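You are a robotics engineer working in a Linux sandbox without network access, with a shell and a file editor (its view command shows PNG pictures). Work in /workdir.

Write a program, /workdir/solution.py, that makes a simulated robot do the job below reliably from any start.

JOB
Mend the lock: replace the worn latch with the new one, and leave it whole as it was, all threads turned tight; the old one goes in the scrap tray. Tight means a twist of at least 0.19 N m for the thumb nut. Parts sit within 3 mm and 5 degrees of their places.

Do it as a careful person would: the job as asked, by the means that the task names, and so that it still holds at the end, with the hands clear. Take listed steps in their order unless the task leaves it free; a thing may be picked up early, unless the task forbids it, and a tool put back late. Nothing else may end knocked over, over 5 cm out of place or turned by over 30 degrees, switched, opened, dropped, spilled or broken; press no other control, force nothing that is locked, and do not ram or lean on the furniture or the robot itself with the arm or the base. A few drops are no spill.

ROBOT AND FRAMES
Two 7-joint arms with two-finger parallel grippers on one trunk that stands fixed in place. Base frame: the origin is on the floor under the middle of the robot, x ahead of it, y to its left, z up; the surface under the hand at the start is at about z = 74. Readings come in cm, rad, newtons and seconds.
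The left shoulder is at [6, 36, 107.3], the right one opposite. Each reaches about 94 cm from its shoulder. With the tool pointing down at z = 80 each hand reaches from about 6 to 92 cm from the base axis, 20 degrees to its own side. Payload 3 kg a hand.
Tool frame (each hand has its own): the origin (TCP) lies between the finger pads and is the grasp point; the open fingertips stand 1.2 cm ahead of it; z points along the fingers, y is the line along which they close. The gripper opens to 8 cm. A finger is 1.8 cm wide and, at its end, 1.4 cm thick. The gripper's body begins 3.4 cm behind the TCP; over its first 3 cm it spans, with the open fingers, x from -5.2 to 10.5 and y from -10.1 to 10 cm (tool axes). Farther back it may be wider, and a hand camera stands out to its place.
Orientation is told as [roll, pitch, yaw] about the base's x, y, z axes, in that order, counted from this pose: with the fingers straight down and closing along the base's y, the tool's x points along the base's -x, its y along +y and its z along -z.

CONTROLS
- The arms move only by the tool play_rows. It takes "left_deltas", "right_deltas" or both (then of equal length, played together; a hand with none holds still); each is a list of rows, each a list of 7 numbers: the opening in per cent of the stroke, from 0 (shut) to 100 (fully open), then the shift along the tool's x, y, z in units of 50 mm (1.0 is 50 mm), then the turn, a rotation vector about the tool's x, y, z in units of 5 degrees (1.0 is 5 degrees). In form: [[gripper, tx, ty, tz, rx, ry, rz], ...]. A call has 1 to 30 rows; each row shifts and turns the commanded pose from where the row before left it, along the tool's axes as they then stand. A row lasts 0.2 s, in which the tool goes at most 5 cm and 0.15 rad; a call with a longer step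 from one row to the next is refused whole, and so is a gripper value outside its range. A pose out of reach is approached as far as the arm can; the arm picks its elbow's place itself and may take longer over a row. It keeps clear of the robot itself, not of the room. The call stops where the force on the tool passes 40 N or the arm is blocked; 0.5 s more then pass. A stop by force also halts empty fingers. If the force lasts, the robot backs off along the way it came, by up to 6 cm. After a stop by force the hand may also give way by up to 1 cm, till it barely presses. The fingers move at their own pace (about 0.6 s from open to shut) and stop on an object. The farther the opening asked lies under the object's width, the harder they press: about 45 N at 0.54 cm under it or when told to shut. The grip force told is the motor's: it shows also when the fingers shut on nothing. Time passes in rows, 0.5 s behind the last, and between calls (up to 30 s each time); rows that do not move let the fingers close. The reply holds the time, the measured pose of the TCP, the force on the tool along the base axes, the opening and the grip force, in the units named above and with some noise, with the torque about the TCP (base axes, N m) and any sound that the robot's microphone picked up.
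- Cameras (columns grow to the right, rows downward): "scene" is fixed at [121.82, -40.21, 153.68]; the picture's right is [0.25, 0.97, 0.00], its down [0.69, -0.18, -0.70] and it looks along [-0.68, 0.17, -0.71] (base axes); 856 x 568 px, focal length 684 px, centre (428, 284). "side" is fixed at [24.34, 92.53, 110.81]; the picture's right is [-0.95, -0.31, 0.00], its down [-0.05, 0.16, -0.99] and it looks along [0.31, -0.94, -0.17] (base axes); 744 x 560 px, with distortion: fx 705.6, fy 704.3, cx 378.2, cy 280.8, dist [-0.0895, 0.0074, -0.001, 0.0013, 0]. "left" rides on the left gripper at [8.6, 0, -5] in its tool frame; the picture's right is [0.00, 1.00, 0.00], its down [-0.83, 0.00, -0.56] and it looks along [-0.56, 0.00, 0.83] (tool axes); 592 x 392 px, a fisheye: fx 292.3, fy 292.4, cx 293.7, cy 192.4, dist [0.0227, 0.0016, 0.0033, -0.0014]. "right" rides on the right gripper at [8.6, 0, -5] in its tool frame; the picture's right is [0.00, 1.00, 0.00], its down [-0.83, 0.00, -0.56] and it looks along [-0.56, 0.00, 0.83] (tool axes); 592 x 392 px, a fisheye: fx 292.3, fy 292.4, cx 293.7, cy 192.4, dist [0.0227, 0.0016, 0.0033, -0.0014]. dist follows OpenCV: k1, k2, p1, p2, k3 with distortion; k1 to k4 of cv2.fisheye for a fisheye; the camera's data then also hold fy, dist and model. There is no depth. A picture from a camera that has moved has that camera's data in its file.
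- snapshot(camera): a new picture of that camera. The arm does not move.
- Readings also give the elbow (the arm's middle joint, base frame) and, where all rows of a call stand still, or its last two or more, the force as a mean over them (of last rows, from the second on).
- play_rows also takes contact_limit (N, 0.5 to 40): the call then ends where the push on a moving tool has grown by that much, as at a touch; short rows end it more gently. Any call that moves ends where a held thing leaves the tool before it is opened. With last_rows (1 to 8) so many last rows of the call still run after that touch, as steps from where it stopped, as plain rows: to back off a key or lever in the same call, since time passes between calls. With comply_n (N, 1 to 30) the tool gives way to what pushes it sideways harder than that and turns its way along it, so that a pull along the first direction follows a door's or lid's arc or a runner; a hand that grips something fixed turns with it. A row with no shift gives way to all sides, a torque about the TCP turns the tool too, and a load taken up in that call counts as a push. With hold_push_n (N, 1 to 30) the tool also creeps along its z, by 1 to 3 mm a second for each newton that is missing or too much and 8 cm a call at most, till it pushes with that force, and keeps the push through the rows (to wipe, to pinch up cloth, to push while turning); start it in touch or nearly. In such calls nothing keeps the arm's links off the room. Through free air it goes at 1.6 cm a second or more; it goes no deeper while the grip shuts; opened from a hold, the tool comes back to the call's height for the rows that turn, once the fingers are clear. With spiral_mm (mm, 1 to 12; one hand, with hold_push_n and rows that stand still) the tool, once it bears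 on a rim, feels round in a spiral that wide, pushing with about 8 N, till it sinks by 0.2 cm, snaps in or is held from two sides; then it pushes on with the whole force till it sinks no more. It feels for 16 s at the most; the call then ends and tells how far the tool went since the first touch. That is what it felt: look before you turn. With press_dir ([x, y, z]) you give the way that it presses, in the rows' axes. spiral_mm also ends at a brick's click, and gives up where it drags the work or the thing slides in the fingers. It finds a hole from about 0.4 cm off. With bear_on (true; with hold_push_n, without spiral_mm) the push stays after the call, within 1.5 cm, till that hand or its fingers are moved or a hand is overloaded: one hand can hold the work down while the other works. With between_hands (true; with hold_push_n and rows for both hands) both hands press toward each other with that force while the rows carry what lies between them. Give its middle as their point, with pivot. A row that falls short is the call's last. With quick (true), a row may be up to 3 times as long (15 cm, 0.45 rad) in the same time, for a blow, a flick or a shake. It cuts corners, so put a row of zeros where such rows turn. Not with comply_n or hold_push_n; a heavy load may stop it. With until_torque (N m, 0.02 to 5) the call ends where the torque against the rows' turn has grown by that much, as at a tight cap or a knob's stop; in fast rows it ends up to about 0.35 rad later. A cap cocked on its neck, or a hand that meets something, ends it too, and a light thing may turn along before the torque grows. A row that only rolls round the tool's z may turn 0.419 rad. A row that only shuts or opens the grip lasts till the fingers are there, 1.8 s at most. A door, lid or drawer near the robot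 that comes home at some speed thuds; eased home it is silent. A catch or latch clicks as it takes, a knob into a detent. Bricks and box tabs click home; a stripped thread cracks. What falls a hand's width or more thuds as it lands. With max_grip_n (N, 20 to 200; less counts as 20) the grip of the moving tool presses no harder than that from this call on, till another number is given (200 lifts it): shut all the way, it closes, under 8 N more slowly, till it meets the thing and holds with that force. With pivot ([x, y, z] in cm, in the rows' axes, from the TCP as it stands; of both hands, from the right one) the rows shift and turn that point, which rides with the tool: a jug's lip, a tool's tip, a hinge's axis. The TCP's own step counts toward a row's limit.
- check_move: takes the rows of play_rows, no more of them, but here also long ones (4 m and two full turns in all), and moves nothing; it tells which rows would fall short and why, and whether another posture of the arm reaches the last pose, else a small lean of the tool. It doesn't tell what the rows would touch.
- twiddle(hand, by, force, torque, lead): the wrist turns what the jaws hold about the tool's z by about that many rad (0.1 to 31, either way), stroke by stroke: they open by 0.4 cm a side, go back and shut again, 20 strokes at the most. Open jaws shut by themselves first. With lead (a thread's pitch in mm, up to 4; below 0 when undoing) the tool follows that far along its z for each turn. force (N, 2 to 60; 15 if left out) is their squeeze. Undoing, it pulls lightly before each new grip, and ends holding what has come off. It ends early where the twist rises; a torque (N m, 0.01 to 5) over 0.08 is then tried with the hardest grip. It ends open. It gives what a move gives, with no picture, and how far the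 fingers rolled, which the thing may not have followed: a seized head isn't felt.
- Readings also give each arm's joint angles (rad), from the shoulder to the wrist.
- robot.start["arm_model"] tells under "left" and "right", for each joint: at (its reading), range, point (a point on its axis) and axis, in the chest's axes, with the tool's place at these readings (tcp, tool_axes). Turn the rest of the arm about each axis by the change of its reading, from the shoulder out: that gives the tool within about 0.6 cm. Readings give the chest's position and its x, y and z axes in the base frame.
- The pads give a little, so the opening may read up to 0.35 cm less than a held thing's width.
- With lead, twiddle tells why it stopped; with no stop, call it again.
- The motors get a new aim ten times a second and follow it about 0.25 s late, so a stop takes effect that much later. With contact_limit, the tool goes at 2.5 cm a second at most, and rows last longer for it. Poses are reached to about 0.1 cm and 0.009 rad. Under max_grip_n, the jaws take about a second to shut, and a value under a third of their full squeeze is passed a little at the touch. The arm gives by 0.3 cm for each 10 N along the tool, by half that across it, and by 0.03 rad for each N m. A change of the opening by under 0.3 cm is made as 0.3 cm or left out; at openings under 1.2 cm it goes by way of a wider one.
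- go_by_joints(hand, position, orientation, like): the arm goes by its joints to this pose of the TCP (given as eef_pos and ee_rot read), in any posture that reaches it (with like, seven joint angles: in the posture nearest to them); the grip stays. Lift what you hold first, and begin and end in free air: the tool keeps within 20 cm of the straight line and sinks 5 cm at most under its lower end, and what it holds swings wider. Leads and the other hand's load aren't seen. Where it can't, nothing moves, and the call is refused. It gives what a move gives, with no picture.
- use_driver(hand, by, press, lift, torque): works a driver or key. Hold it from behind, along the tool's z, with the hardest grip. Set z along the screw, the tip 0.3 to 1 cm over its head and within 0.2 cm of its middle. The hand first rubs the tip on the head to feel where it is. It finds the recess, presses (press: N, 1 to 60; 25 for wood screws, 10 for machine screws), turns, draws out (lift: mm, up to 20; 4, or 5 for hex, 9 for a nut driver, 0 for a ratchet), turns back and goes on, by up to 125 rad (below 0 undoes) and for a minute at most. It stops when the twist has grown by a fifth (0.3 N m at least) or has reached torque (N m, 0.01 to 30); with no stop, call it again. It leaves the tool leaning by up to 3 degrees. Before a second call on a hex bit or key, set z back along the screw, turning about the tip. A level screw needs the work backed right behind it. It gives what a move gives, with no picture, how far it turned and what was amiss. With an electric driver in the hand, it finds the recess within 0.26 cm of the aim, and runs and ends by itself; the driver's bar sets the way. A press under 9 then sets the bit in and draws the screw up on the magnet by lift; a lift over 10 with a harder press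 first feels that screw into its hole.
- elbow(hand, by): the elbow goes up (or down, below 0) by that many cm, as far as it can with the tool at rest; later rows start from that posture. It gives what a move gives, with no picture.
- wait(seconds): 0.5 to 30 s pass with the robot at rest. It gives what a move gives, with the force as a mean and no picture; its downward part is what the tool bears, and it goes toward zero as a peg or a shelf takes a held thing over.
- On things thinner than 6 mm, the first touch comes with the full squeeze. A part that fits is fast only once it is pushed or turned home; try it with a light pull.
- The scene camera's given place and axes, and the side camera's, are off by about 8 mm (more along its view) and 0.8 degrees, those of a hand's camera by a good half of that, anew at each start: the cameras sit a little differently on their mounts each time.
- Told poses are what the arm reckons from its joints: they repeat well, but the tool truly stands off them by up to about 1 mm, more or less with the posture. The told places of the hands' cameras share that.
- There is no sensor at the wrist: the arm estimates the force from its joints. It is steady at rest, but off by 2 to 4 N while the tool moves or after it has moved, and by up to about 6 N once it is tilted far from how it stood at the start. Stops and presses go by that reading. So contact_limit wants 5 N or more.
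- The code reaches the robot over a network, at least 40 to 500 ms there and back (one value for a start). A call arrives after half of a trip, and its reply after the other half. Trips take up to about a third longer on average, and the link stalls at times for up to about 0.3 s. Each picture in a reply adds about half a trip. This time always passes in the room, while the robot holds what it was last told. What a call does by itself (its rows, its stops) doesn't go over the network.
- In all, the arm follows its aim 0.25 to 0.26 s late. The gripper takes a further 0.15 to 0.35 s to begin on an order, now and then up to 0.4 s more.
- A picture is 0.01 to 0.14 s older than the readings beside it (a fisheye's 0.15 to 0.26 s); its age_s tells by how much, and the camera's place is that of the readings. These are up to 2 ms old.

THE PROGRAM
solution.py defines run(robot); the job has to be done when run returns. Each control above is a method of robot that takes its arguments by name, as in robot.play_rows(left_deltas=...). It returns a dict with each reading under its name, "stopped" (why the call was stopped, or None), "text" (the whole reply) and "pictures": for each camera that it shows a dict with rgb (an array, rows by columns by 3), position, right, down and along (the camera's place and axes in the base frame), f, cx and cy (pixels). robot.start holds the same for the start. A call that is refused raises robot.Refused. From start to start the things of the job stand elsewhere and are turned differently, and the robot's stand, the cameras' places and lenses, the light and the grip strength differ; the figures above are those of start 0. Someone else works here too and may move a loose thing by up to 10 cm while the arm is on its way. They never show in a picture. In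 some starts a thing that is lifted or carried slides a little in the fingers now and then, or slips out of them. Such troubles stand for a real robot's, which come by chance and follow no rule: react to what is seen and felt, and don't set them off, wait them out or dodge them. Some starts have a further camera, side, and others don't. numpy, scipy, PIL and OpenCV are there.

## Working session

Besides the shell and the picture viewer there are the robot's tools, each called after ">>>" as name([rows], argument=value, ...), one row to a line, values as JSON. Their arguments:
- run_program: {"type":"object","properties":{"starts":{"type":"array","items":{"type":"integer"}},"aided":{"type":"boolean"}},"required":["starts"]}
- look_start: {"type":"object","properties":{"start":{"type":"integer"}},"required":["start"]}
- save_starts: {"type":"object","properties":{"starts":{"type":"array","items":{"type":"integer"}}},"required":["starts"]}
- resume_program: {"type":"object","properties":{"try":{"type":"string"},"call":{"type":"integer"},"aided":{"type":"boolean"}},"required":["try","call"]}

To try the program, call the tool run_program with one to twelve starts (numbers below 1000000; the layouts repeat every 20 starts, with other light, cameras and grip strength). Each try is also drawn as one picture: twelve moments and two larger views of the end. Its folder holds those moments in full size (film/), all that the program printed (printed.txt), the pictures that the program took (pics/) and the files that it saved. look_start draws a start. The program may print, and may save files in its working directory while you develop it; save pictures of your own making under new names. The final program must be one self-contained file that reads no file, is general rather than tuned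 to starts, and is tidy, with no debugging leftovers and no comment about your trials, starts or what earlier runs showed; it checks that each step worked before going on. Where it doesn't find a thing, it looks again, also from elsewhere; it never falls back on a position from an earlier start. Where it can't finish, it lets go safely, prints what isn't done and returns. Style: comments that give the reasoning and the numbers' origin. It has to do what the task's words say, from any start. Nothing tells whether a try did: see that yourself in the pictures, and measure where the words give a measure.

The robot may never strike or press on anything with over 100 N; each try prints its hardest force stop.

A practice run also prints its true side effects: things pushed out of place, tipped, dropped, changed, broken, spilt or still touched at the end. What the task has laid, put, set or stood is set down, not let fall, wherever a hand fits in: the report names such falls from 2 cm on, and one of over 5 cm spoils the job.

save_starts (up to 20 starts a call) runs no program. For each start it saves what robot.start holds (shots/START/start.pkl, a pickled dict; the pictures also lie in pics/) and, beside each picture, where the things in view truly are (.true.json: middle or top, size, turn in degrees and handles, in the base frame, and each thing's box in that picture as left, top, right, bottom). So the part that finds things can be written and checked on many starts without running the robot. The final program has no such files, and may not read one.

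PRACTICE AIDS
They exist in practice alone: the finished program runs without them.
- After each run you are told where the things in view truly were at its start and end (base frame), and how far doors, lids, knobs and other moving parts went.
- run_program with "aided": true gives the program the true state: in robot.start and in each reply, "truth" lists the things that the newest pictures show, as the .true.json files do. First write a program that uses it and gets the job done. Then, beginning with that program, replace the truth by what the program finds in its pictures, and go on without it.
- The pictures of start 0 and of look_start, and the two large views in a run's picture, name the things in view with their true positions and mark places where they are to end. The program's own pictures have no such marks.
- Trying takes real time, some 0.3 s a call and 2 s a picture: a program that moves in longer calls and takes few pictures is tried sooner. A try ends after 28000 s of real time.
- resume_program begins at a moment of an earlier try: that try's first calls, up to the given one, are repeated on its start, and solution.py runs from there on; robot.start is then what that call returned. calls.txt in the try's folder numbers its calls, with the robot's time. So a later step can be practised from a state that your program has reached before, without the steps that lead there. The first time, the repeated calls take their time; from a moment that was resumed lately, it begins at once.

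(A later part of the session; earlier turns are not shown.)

View /workdir/v/m1.png

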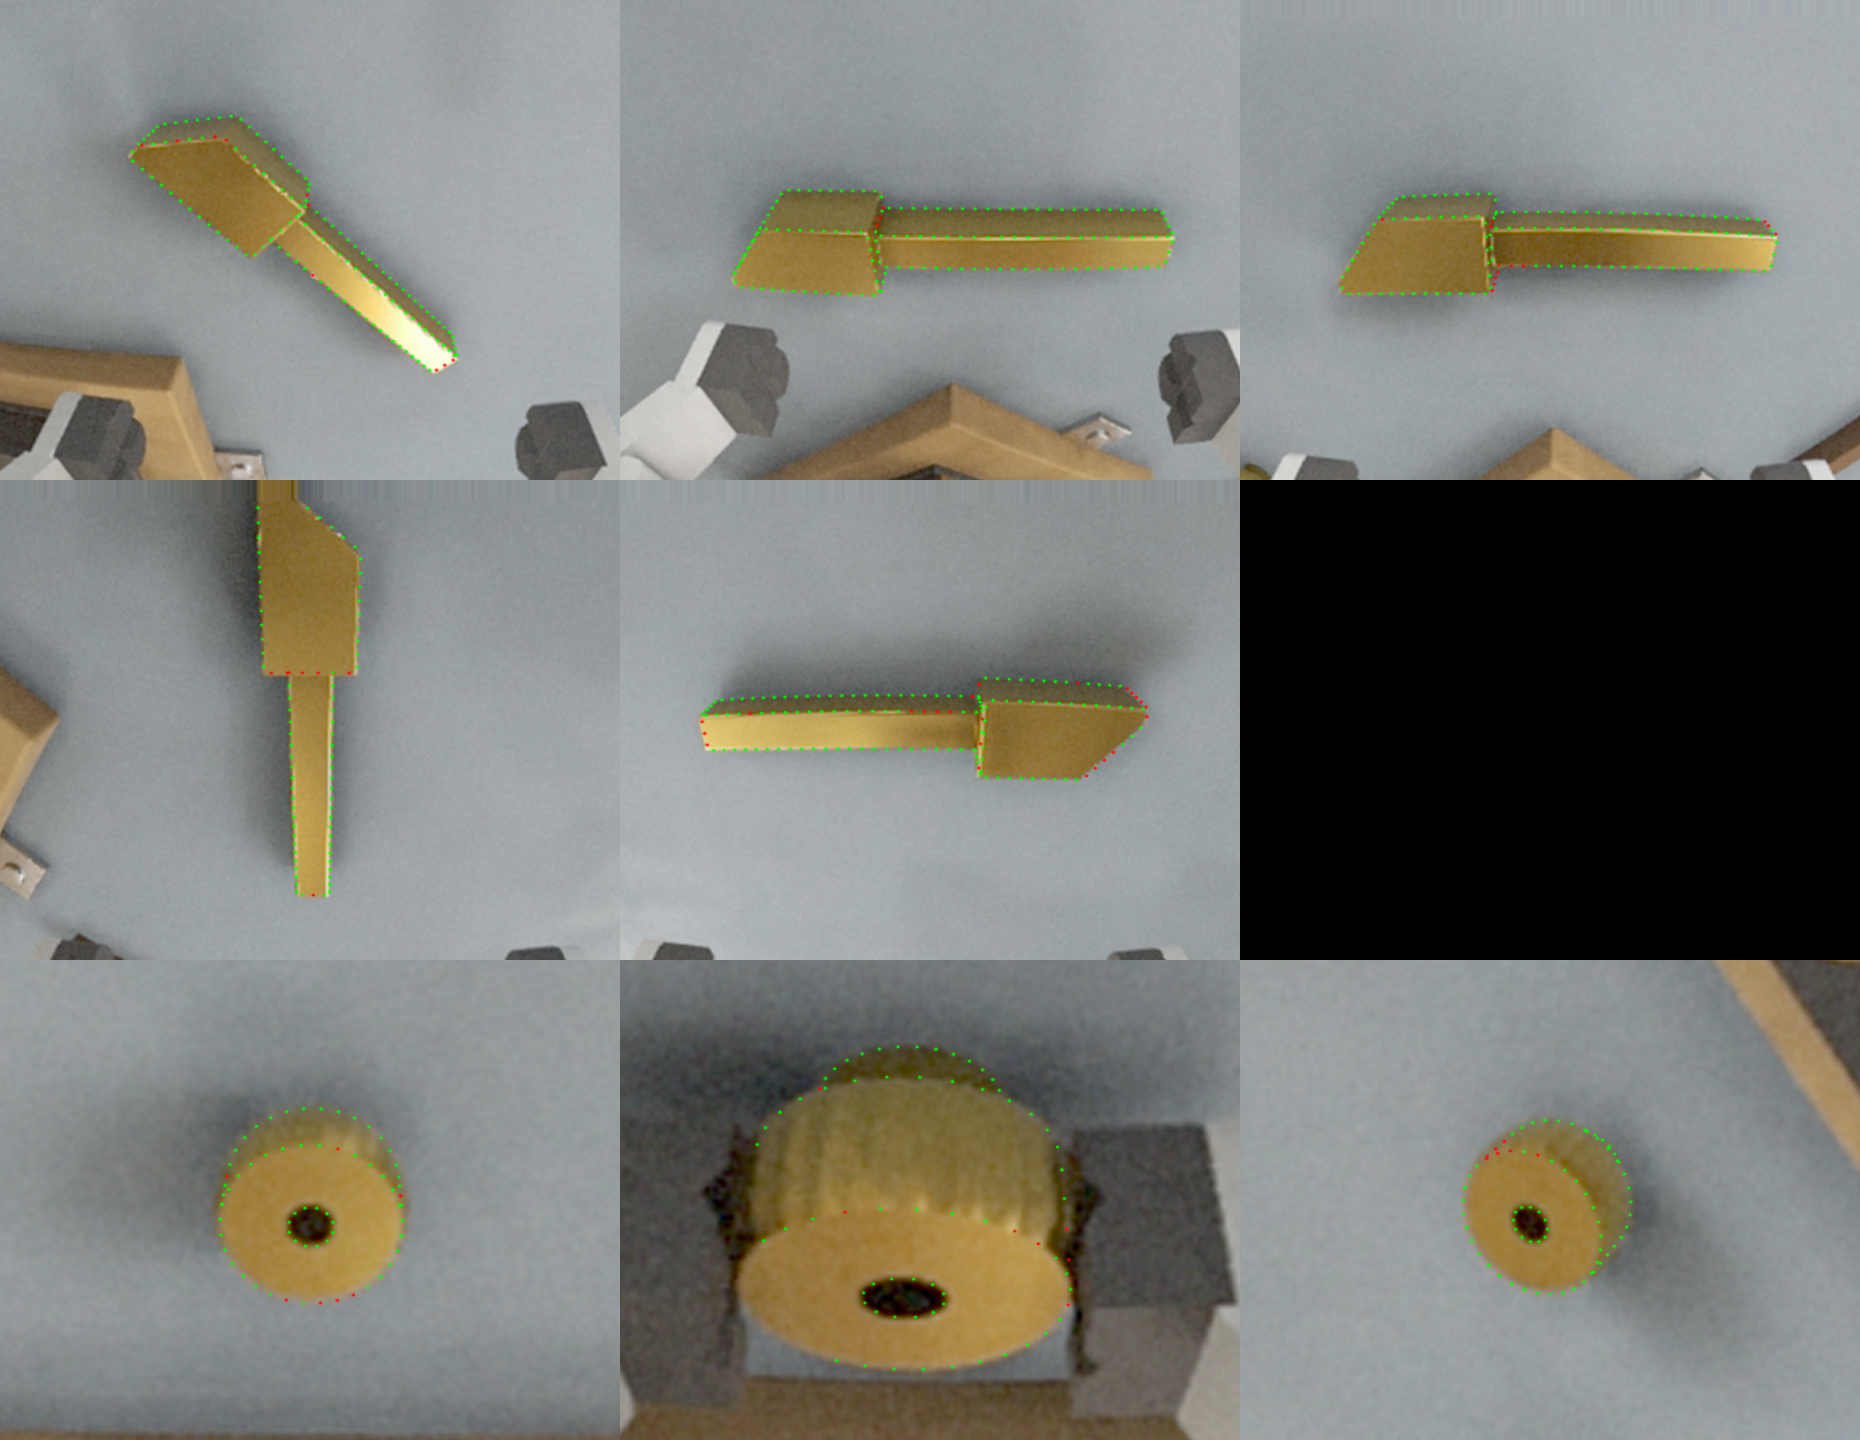

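```bash
cd /workdir && ls && cat base.py && cat eng.py
```

```text
base.py
cam.py
eng.py
geo1.py
geo2.py
geo3.py
mont.py
pics
runs
shots
solution.py
start0
tab.py
v
import numpy as np, cv2, pickle
from scipy.spatial.transform import Rotation as Rot
R0=np.diag([-1.,1,-1])
def rot(roll=0,pitch=0,yaw=0): return Rot.from_euler('xyz',[roll,pitch,yaw]).as_matrix()@R0
class Arm:
    def __init__(s,robot,side):
        s.r=robot;s.side=side;s.last=robot.start;s.grip=min(100,robot.start[side+'_grip_width']/8*100)
    def pose(s):
        return np.array(s.last[s.side+'_eef_pos'],float),rot(*s.last[s.side+'_ee_rot'])
    def rows(s,p1,R1,step=3.,ang=0.13,grip=None):
        p,R=s.pose();p1=np.array(p1,float)
        rv=Rot.from_matrix(R.T@R1).as_rotvec()
        n=max(1,int(np.ceil(max(np.linalg.norm(p1-p)/step,np.linalg.norm(rv)/ang))))
        if grip is not None:s.grip=grip
        out=[];Rk=R
        for k in range(n):
            out.append([s.grip,*(Rk.T@(p1-p)/n/5),*np.degrees(rv/n)/5]);Rk=Rk@Rot.from_rotvec(rv/n).as_matrix()
        return [[float(x) for x in r] for r in out]
    def play(s,rows,**k):
        for i in range(0,len(rows),30):
            s.last=s.r.play_rows(**{s.side+'_deltas':rows[i:i+30]},**k)
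            if s.last['stopped']:print('STOP',s.last['stopped']);break
        return s.last
    def go(s,p,R=None,step=3.,grip=None,**k):
        if R is None:R=s.pose()[1]
        return s.play(s.rows(p,R,step,grip=grip),**k)
    def jaws(s,g,n=1,**k):
        s.grip=g;return s.play([[g,0,0,0,0,0,0]]*n,**k)
    def snap(s,name=None,cam=None):
        r=s.r.snapshot(camera=cam or s.side);r["state"]={k:v for k,v in s.last.items() if k!="pictures"}
        if name: pickle.dump(r,open(name+'.pkl','wb'))
        return r['pictures'][cam or s.side]
    def show(s,t=''):
        L=s.last;print(t,L['time_s'],*[(k,L[s.side+'_'+k]) for k in('eef_pos','ee_rot','force','ft_torque','grip_width','gripper_force')],L['stopped'])
def tr(r,n='thumb'): print('   truth',[(t['name'],t['centre'],t['yaw'],t.get('tilt')) for t in r.get('truth',[]) if n in t['name'] and 'centre' in t])
def extra(r):
    print('   >>',[l for l in r['text'].split('\n') if not l.startswith(('left','chest','right','time'))])
def brief(a,t='',truth=None):
    L=a.last;s=a.side
    x=''
    if truth:
        x=[(q['centre'],q['yaw'],q.get('tilt')) for q in a.r.snapshot(camera='scene').get('truth',[]) if truth in q['name'] and 'centre' in q]
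    print(t,L['time_s'],L[s+'_eef_pos'],L[s+'_ee_rot'],'F',L.get(s+'_mean force',L[s+'_force']),'T',L[s+'_ft_torque'],'w',L[s+'_grip_width'],L[s+'_gripper_force'],(L['stopped'] or '')[:60],x)
def spin(a,ang,dz=0,step=.4,tail=0,**k):
    n=max(1,int(np.ceil(abs(ang)/step)))
    return a.play([[a.grip,0,0,dz/5/n,0,0,ang/n/np.radians(5)]]*n+[[a.grip,0,0,0,0,0,0]]*tail,**k)
def settle(a,p,R):
    for i in range(3):
        a.go(p,R)
        if np.linalg.norm(a.pose()[0]-p)<.03:break
import numpy as np, cv2, pickle
from scipy.spatial.transform import Rotation as Rot
from scipy.ndimage import gaussian_filter1d, map_coordinates
R0=np.diag([-1.,1,-1])
def pose(p=(0,0,0),R=np.eye(3)):
    T=np.eye(4);T[:3,:3]=R;T[:3,3]=p;return T
def screw(v): return pose(v[:3],Rot.from_rotvec(v[3:]).as_matrix())
def flat(x,y,z,yaw): return screw([x,y,z,0,0,yaw])
def put(T,P): return np.asarray(P,float)@T[:3,:3].T+T[:3,3]
inv=np.linalg.inv
s_,c_=np.sin(np.radians(34.25)),np.cos(np.radians(34.25))
MOUNT=pose([8.6,0,-5],np.array([[0,1,0],[-c_,0,-s_],[-s_,0,c_]]).T)
class View:
    def __init__(s,f,side='right',told=False):
        d=pickle.load(open(f,'rb'));p=d['pictures'][side];st=d.get('state',d);s.name=f
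        s.rgb=p['rgb'];s.pic=p;s.width=st[side+'_grip_width']
        s.tool=pose(st[side+'_eef_pos'],Rot.from_euler('xyz',st[side+'_ee_rot']).as_matrix()@R0)
        s.told=pose(p['position'],Rot.from_matrix(np.array([p['right'],p['down'],p['along']]).T).as_matrix())
        s.cam=s.told if told else s.tool@MOUNT
        s.img=cv2.GaussianBlur(np.sqrt(s.rgb.astype(np.float32)/255),(0,0),.7)
    def project(s,v):
        p=s.pic;r=np.hypot(v[...,0],v[...,1])+1e-12;t=np.arctan2(r,v[...,2]);k=p['dist'];t2=t*t
        d=t*(1+t2*(k[0]+t2*(k[1]+t2*(k[2]+t2*k[3]))))/r
        return np.stack([p['cx']+p['f']*d*v[...,0],p['cy']+p['fy']*d*v[...,1]],-1)
def rect(x0,x1,y0,y1): return np.array([[x0,y0],[x1,y0],[x1,y1],[x0,y1]],float)
def oval(x,y,a,b=None,n=32):
    t=np.arange(n)*2*np.pi/n;return np.c_[x+a*np.cos(t),y+(b or a)*np.sin(t)]
class Prism:
    """use: which edges count: t top rim, b bottom rim, v uprights, T top rim in silhouette only"""
    def __init__(s,poly,z0,z1,use='tbv',solid=True,counts=None):
        s.solid=solid;a=np.asarray(poly,float);b=np.roll(a,-1,0);d=b-a;L=np.linalg.norm(d,axis=1);t=d/L[:,None]
        n=np.c_[t[:,1],-t[:,0],0*L];up=np.array([0,0,1.]);smooth=len(a)>8
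        s.N=np.vstack([n,up,-up]);s.D=np.r_[(n[:,:2]*a).sum(1),z1,-z0]
        s.counts=counts or [max(1,int(l/.3)) for l in L]+[max(1,int((z1-z0)/.3))]
        E=[]
        for i in range(len(a)):
            m=s.counts[i]
            for u in (np.arange(m)+.5)/m:
                q=a[i]+u*d[i]
                if 't' in use or 'T' in use:E.append([*q,z1,*t[i],0,*up,*(n[i] if solid else up),'T' in use])
                if 'b' in use or 'B' in use:E.append([*q,z0,*t[i],0,*-up,*n[i],'B' in use])
            if 'v' in use:
                m=s.counts[-1]
                for u in (np.arange(m)+.5)/m:E.append([*a[i],z0+u*(z1-z0),*up,*n[i],*n[i-1],True])
        s.E=np.array(E,float).reshape(-1,13)
    def blocks(s,eye,P):
        a=s.N@eye-s.D;d=(P-eye)@s.N.T
        with np.errstate(divide='ignore',invalid='ignore'):t=-a/d
        t0=np.where(d<0,t,0).max(1);t1=np.where(d>0,t,1).min(1)
        return (np.minimum(t1,1)-np.maximum(t0,0))*np.linalg.norm(P-eye,axis=1)>.03
def visible(model,eye):
    E=np.vstack([m.E for m in model]);v=eye-E[:,:3]
    f1=(v*E[:,6:9]).sum(1)>0;f2=(v*E[:,9:12]).sum(1)>0
    ok=np.where(E[:,12]>0,f1!=f2,f1|f2)
    for m in model:
        if m.solid:ok[ok]&=~m.blocks(eye,E[ok,:3])
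    return ok
def fingers(w):
    return [Prism(rect(-1.2,1.2,*sorted((g*(w/2-.15),g*(w/2+1.8)))),-1.1,1.4,'') for g in(-1,1)]+[Prism(rect(-1.6,1.6,*sorted((g*(w/2),g*(w/2+3.5)))),-5,-.6,'') for g in(-1,1)]
def measure(view,uv,nrm,reach):
    ss=np.arange(-reach-2,reach+2.01,.5);tan=np.c_[-nrm[:,1],nrm[:,0]]
    prof=0
    for o in(-1.5,0,1.5):
        q=(uv[:,None]+nrm[:,None]*ss[None,:,None]+o*tan[:,None]).astype(np.float32)
        prof=prof+np.stack([map_coordinates(view.img[...,c],[q[...,1],q[...,0]],order=1,mode='nearest') for c in range(3)],-1)/3
    g=np.linalg.norm(gaussian_filter1d(prof,1.2,axis=1,order=1),axis=2)*2
    peak=(g[:,1:-1]>=g[:,:-2])&(g[:,1:-1]>g[:,2:])
    sc=np.sqrt(g[:,1:-1])*peak*np.exp(-.5*(ss[1:-1]/(.7*reach))**2)*(abs(ss[1:-1])<=reach)
    k=sc.argmax(1)+1;i=np.arange(len(k));a,b,c=g[i,k-1],g[i,k],g[i,k+1]
    off=ss[k]+.5*np.clip(.5*(a-c)/(a-2*b+c-1e-9),-1,1)
    return off,np.where(sc.max(1)>0,b,0)
def fit(views,build,x0,sig,reaches=(12,8,5,3,2,2),prior=None):
    """build(x)->(model, [object->camera transforms])"""
    x=np.array(x0,float);sig=np.array(sig,float);prior=x.copy() if prior is None else prior
    for reach in reaches:
        model,Ts=build(x);E=np.vstack([m.E for m in model]);obs=[]
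        for v,T in zip(views,Ts):
            ok=visible(model,inv(T)[:3,3]);C=put(T,E[:,:3]);uv=v.project(C)
            ok&=(uv[:,0]>4)&(uv[:,0]<587)&(uv[:,1]>4)&(uv[:,1]<387)&(np.hypot(uv[:,0]-294,uv[:,1]-192)<315)
            for fg in fingers(v.width):ok[ok]&=~fg.blocks(MOUNT[:3,3],put(MOUNT,C[ok]))
            idx=np.nonzero(ok)[0];t=v.project(put(T,E[idx,:3]+.01*E[idx,3:6]))-uv[idx];t/=np.linalg.norm(t,axis=1)[:,None]+1e-12
            n=np.c_[t[:,1],-t[:,0]];off,g=measure(v,uv[idx],n,reach)
            obs.append((idx,uv[idx]+n*off[:,None],n,np.clip((g-.008)/.03,0,1)))
        def res(x):
            model,Ts=build(x);P=np.vstack([m.E[:,:3] for m in model])
            return np.concatenate([((v.project(put(T,P[i]))-q)*n).sum(1) for v,T,(i,q,n,_) in zip(views,Ts,obs)])
        w0=np.concatenate([o[3] for o in obs]);r0=res(x)
        J=np.stack([(res(x+np.eye(len(x))[k]*1e-4)-r0)/1e-4 for k in range(len(x))],1);dx=0*x
        for it in range(8):
            r=r0+J@dx;w=w0/(1+(r/max(.5,reach/4))**2)**(1 if it<3 else 2)/4
            H=J.T@(J*w[:,None])+np.diag(sig**-2.);dx=dx-np.linalg.solve(H,J.T@(w*r)+(x+dx-prior)/sig**2)
        x=x+dx
    r=res(x);k=np.cumsum([0]+[len(o[0]) for o in obs])
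    return x,dict(r=r,w=w0,obs=obs,per=[r[a:b] for a,b in zip(k,k[1:])],sd=np.sqrt(np.diag(inv(H))),good=np.mean((abs(r)<1)&(w0>.2)))
def draw(views,build,x,out,cols=3,sc=1.1,info=None,crop=None):
    model,Ts=build(x);E=np.vstack([m.E for m in model]);ims=[]
    for k,(v,T) in enumerate(zip(views,Ts)):
        im=cv2.resize((np.sqrt(v.rgb[:,:,::-1]/255)*255).astype(np.uint8),None,fx=sc,fy=sc,interpolation=cv2.INTER_CUBIC)
        idx=info['obs'][k][0] if info else np.nonzero(visible(model,inv(T)[:3,3]))[0]
        uv=v.project(put(T,E[idx,:3]))
        for j,q in enumerate(uv):
            col=(0,255,0) if not info or (abs(info['per'][k][j])<1 and info['obs'][k][3][j]>.2) else (0,0,255)
            cv2.circle(im,(int(((q[0]+.5)*sc-.5)*16),int(((q[1]+.5)*sc-.5)*16)),16,col,-1,cv2.LINE_AA,4)
        if crop:
            c=(uv.mean(0)*sc).astype(int);im=cv2.getRectSubPix(im,crop,(int(c[0]),int(c[1])))
        ims.append(im)
    while len(ims)%cols:ims.append(ims[0]*0)
    cv2.imwrite(out,np.vstack([np.hstack(ims[i:i+cols]) for i in range(0,len(ims),cols)]))
```

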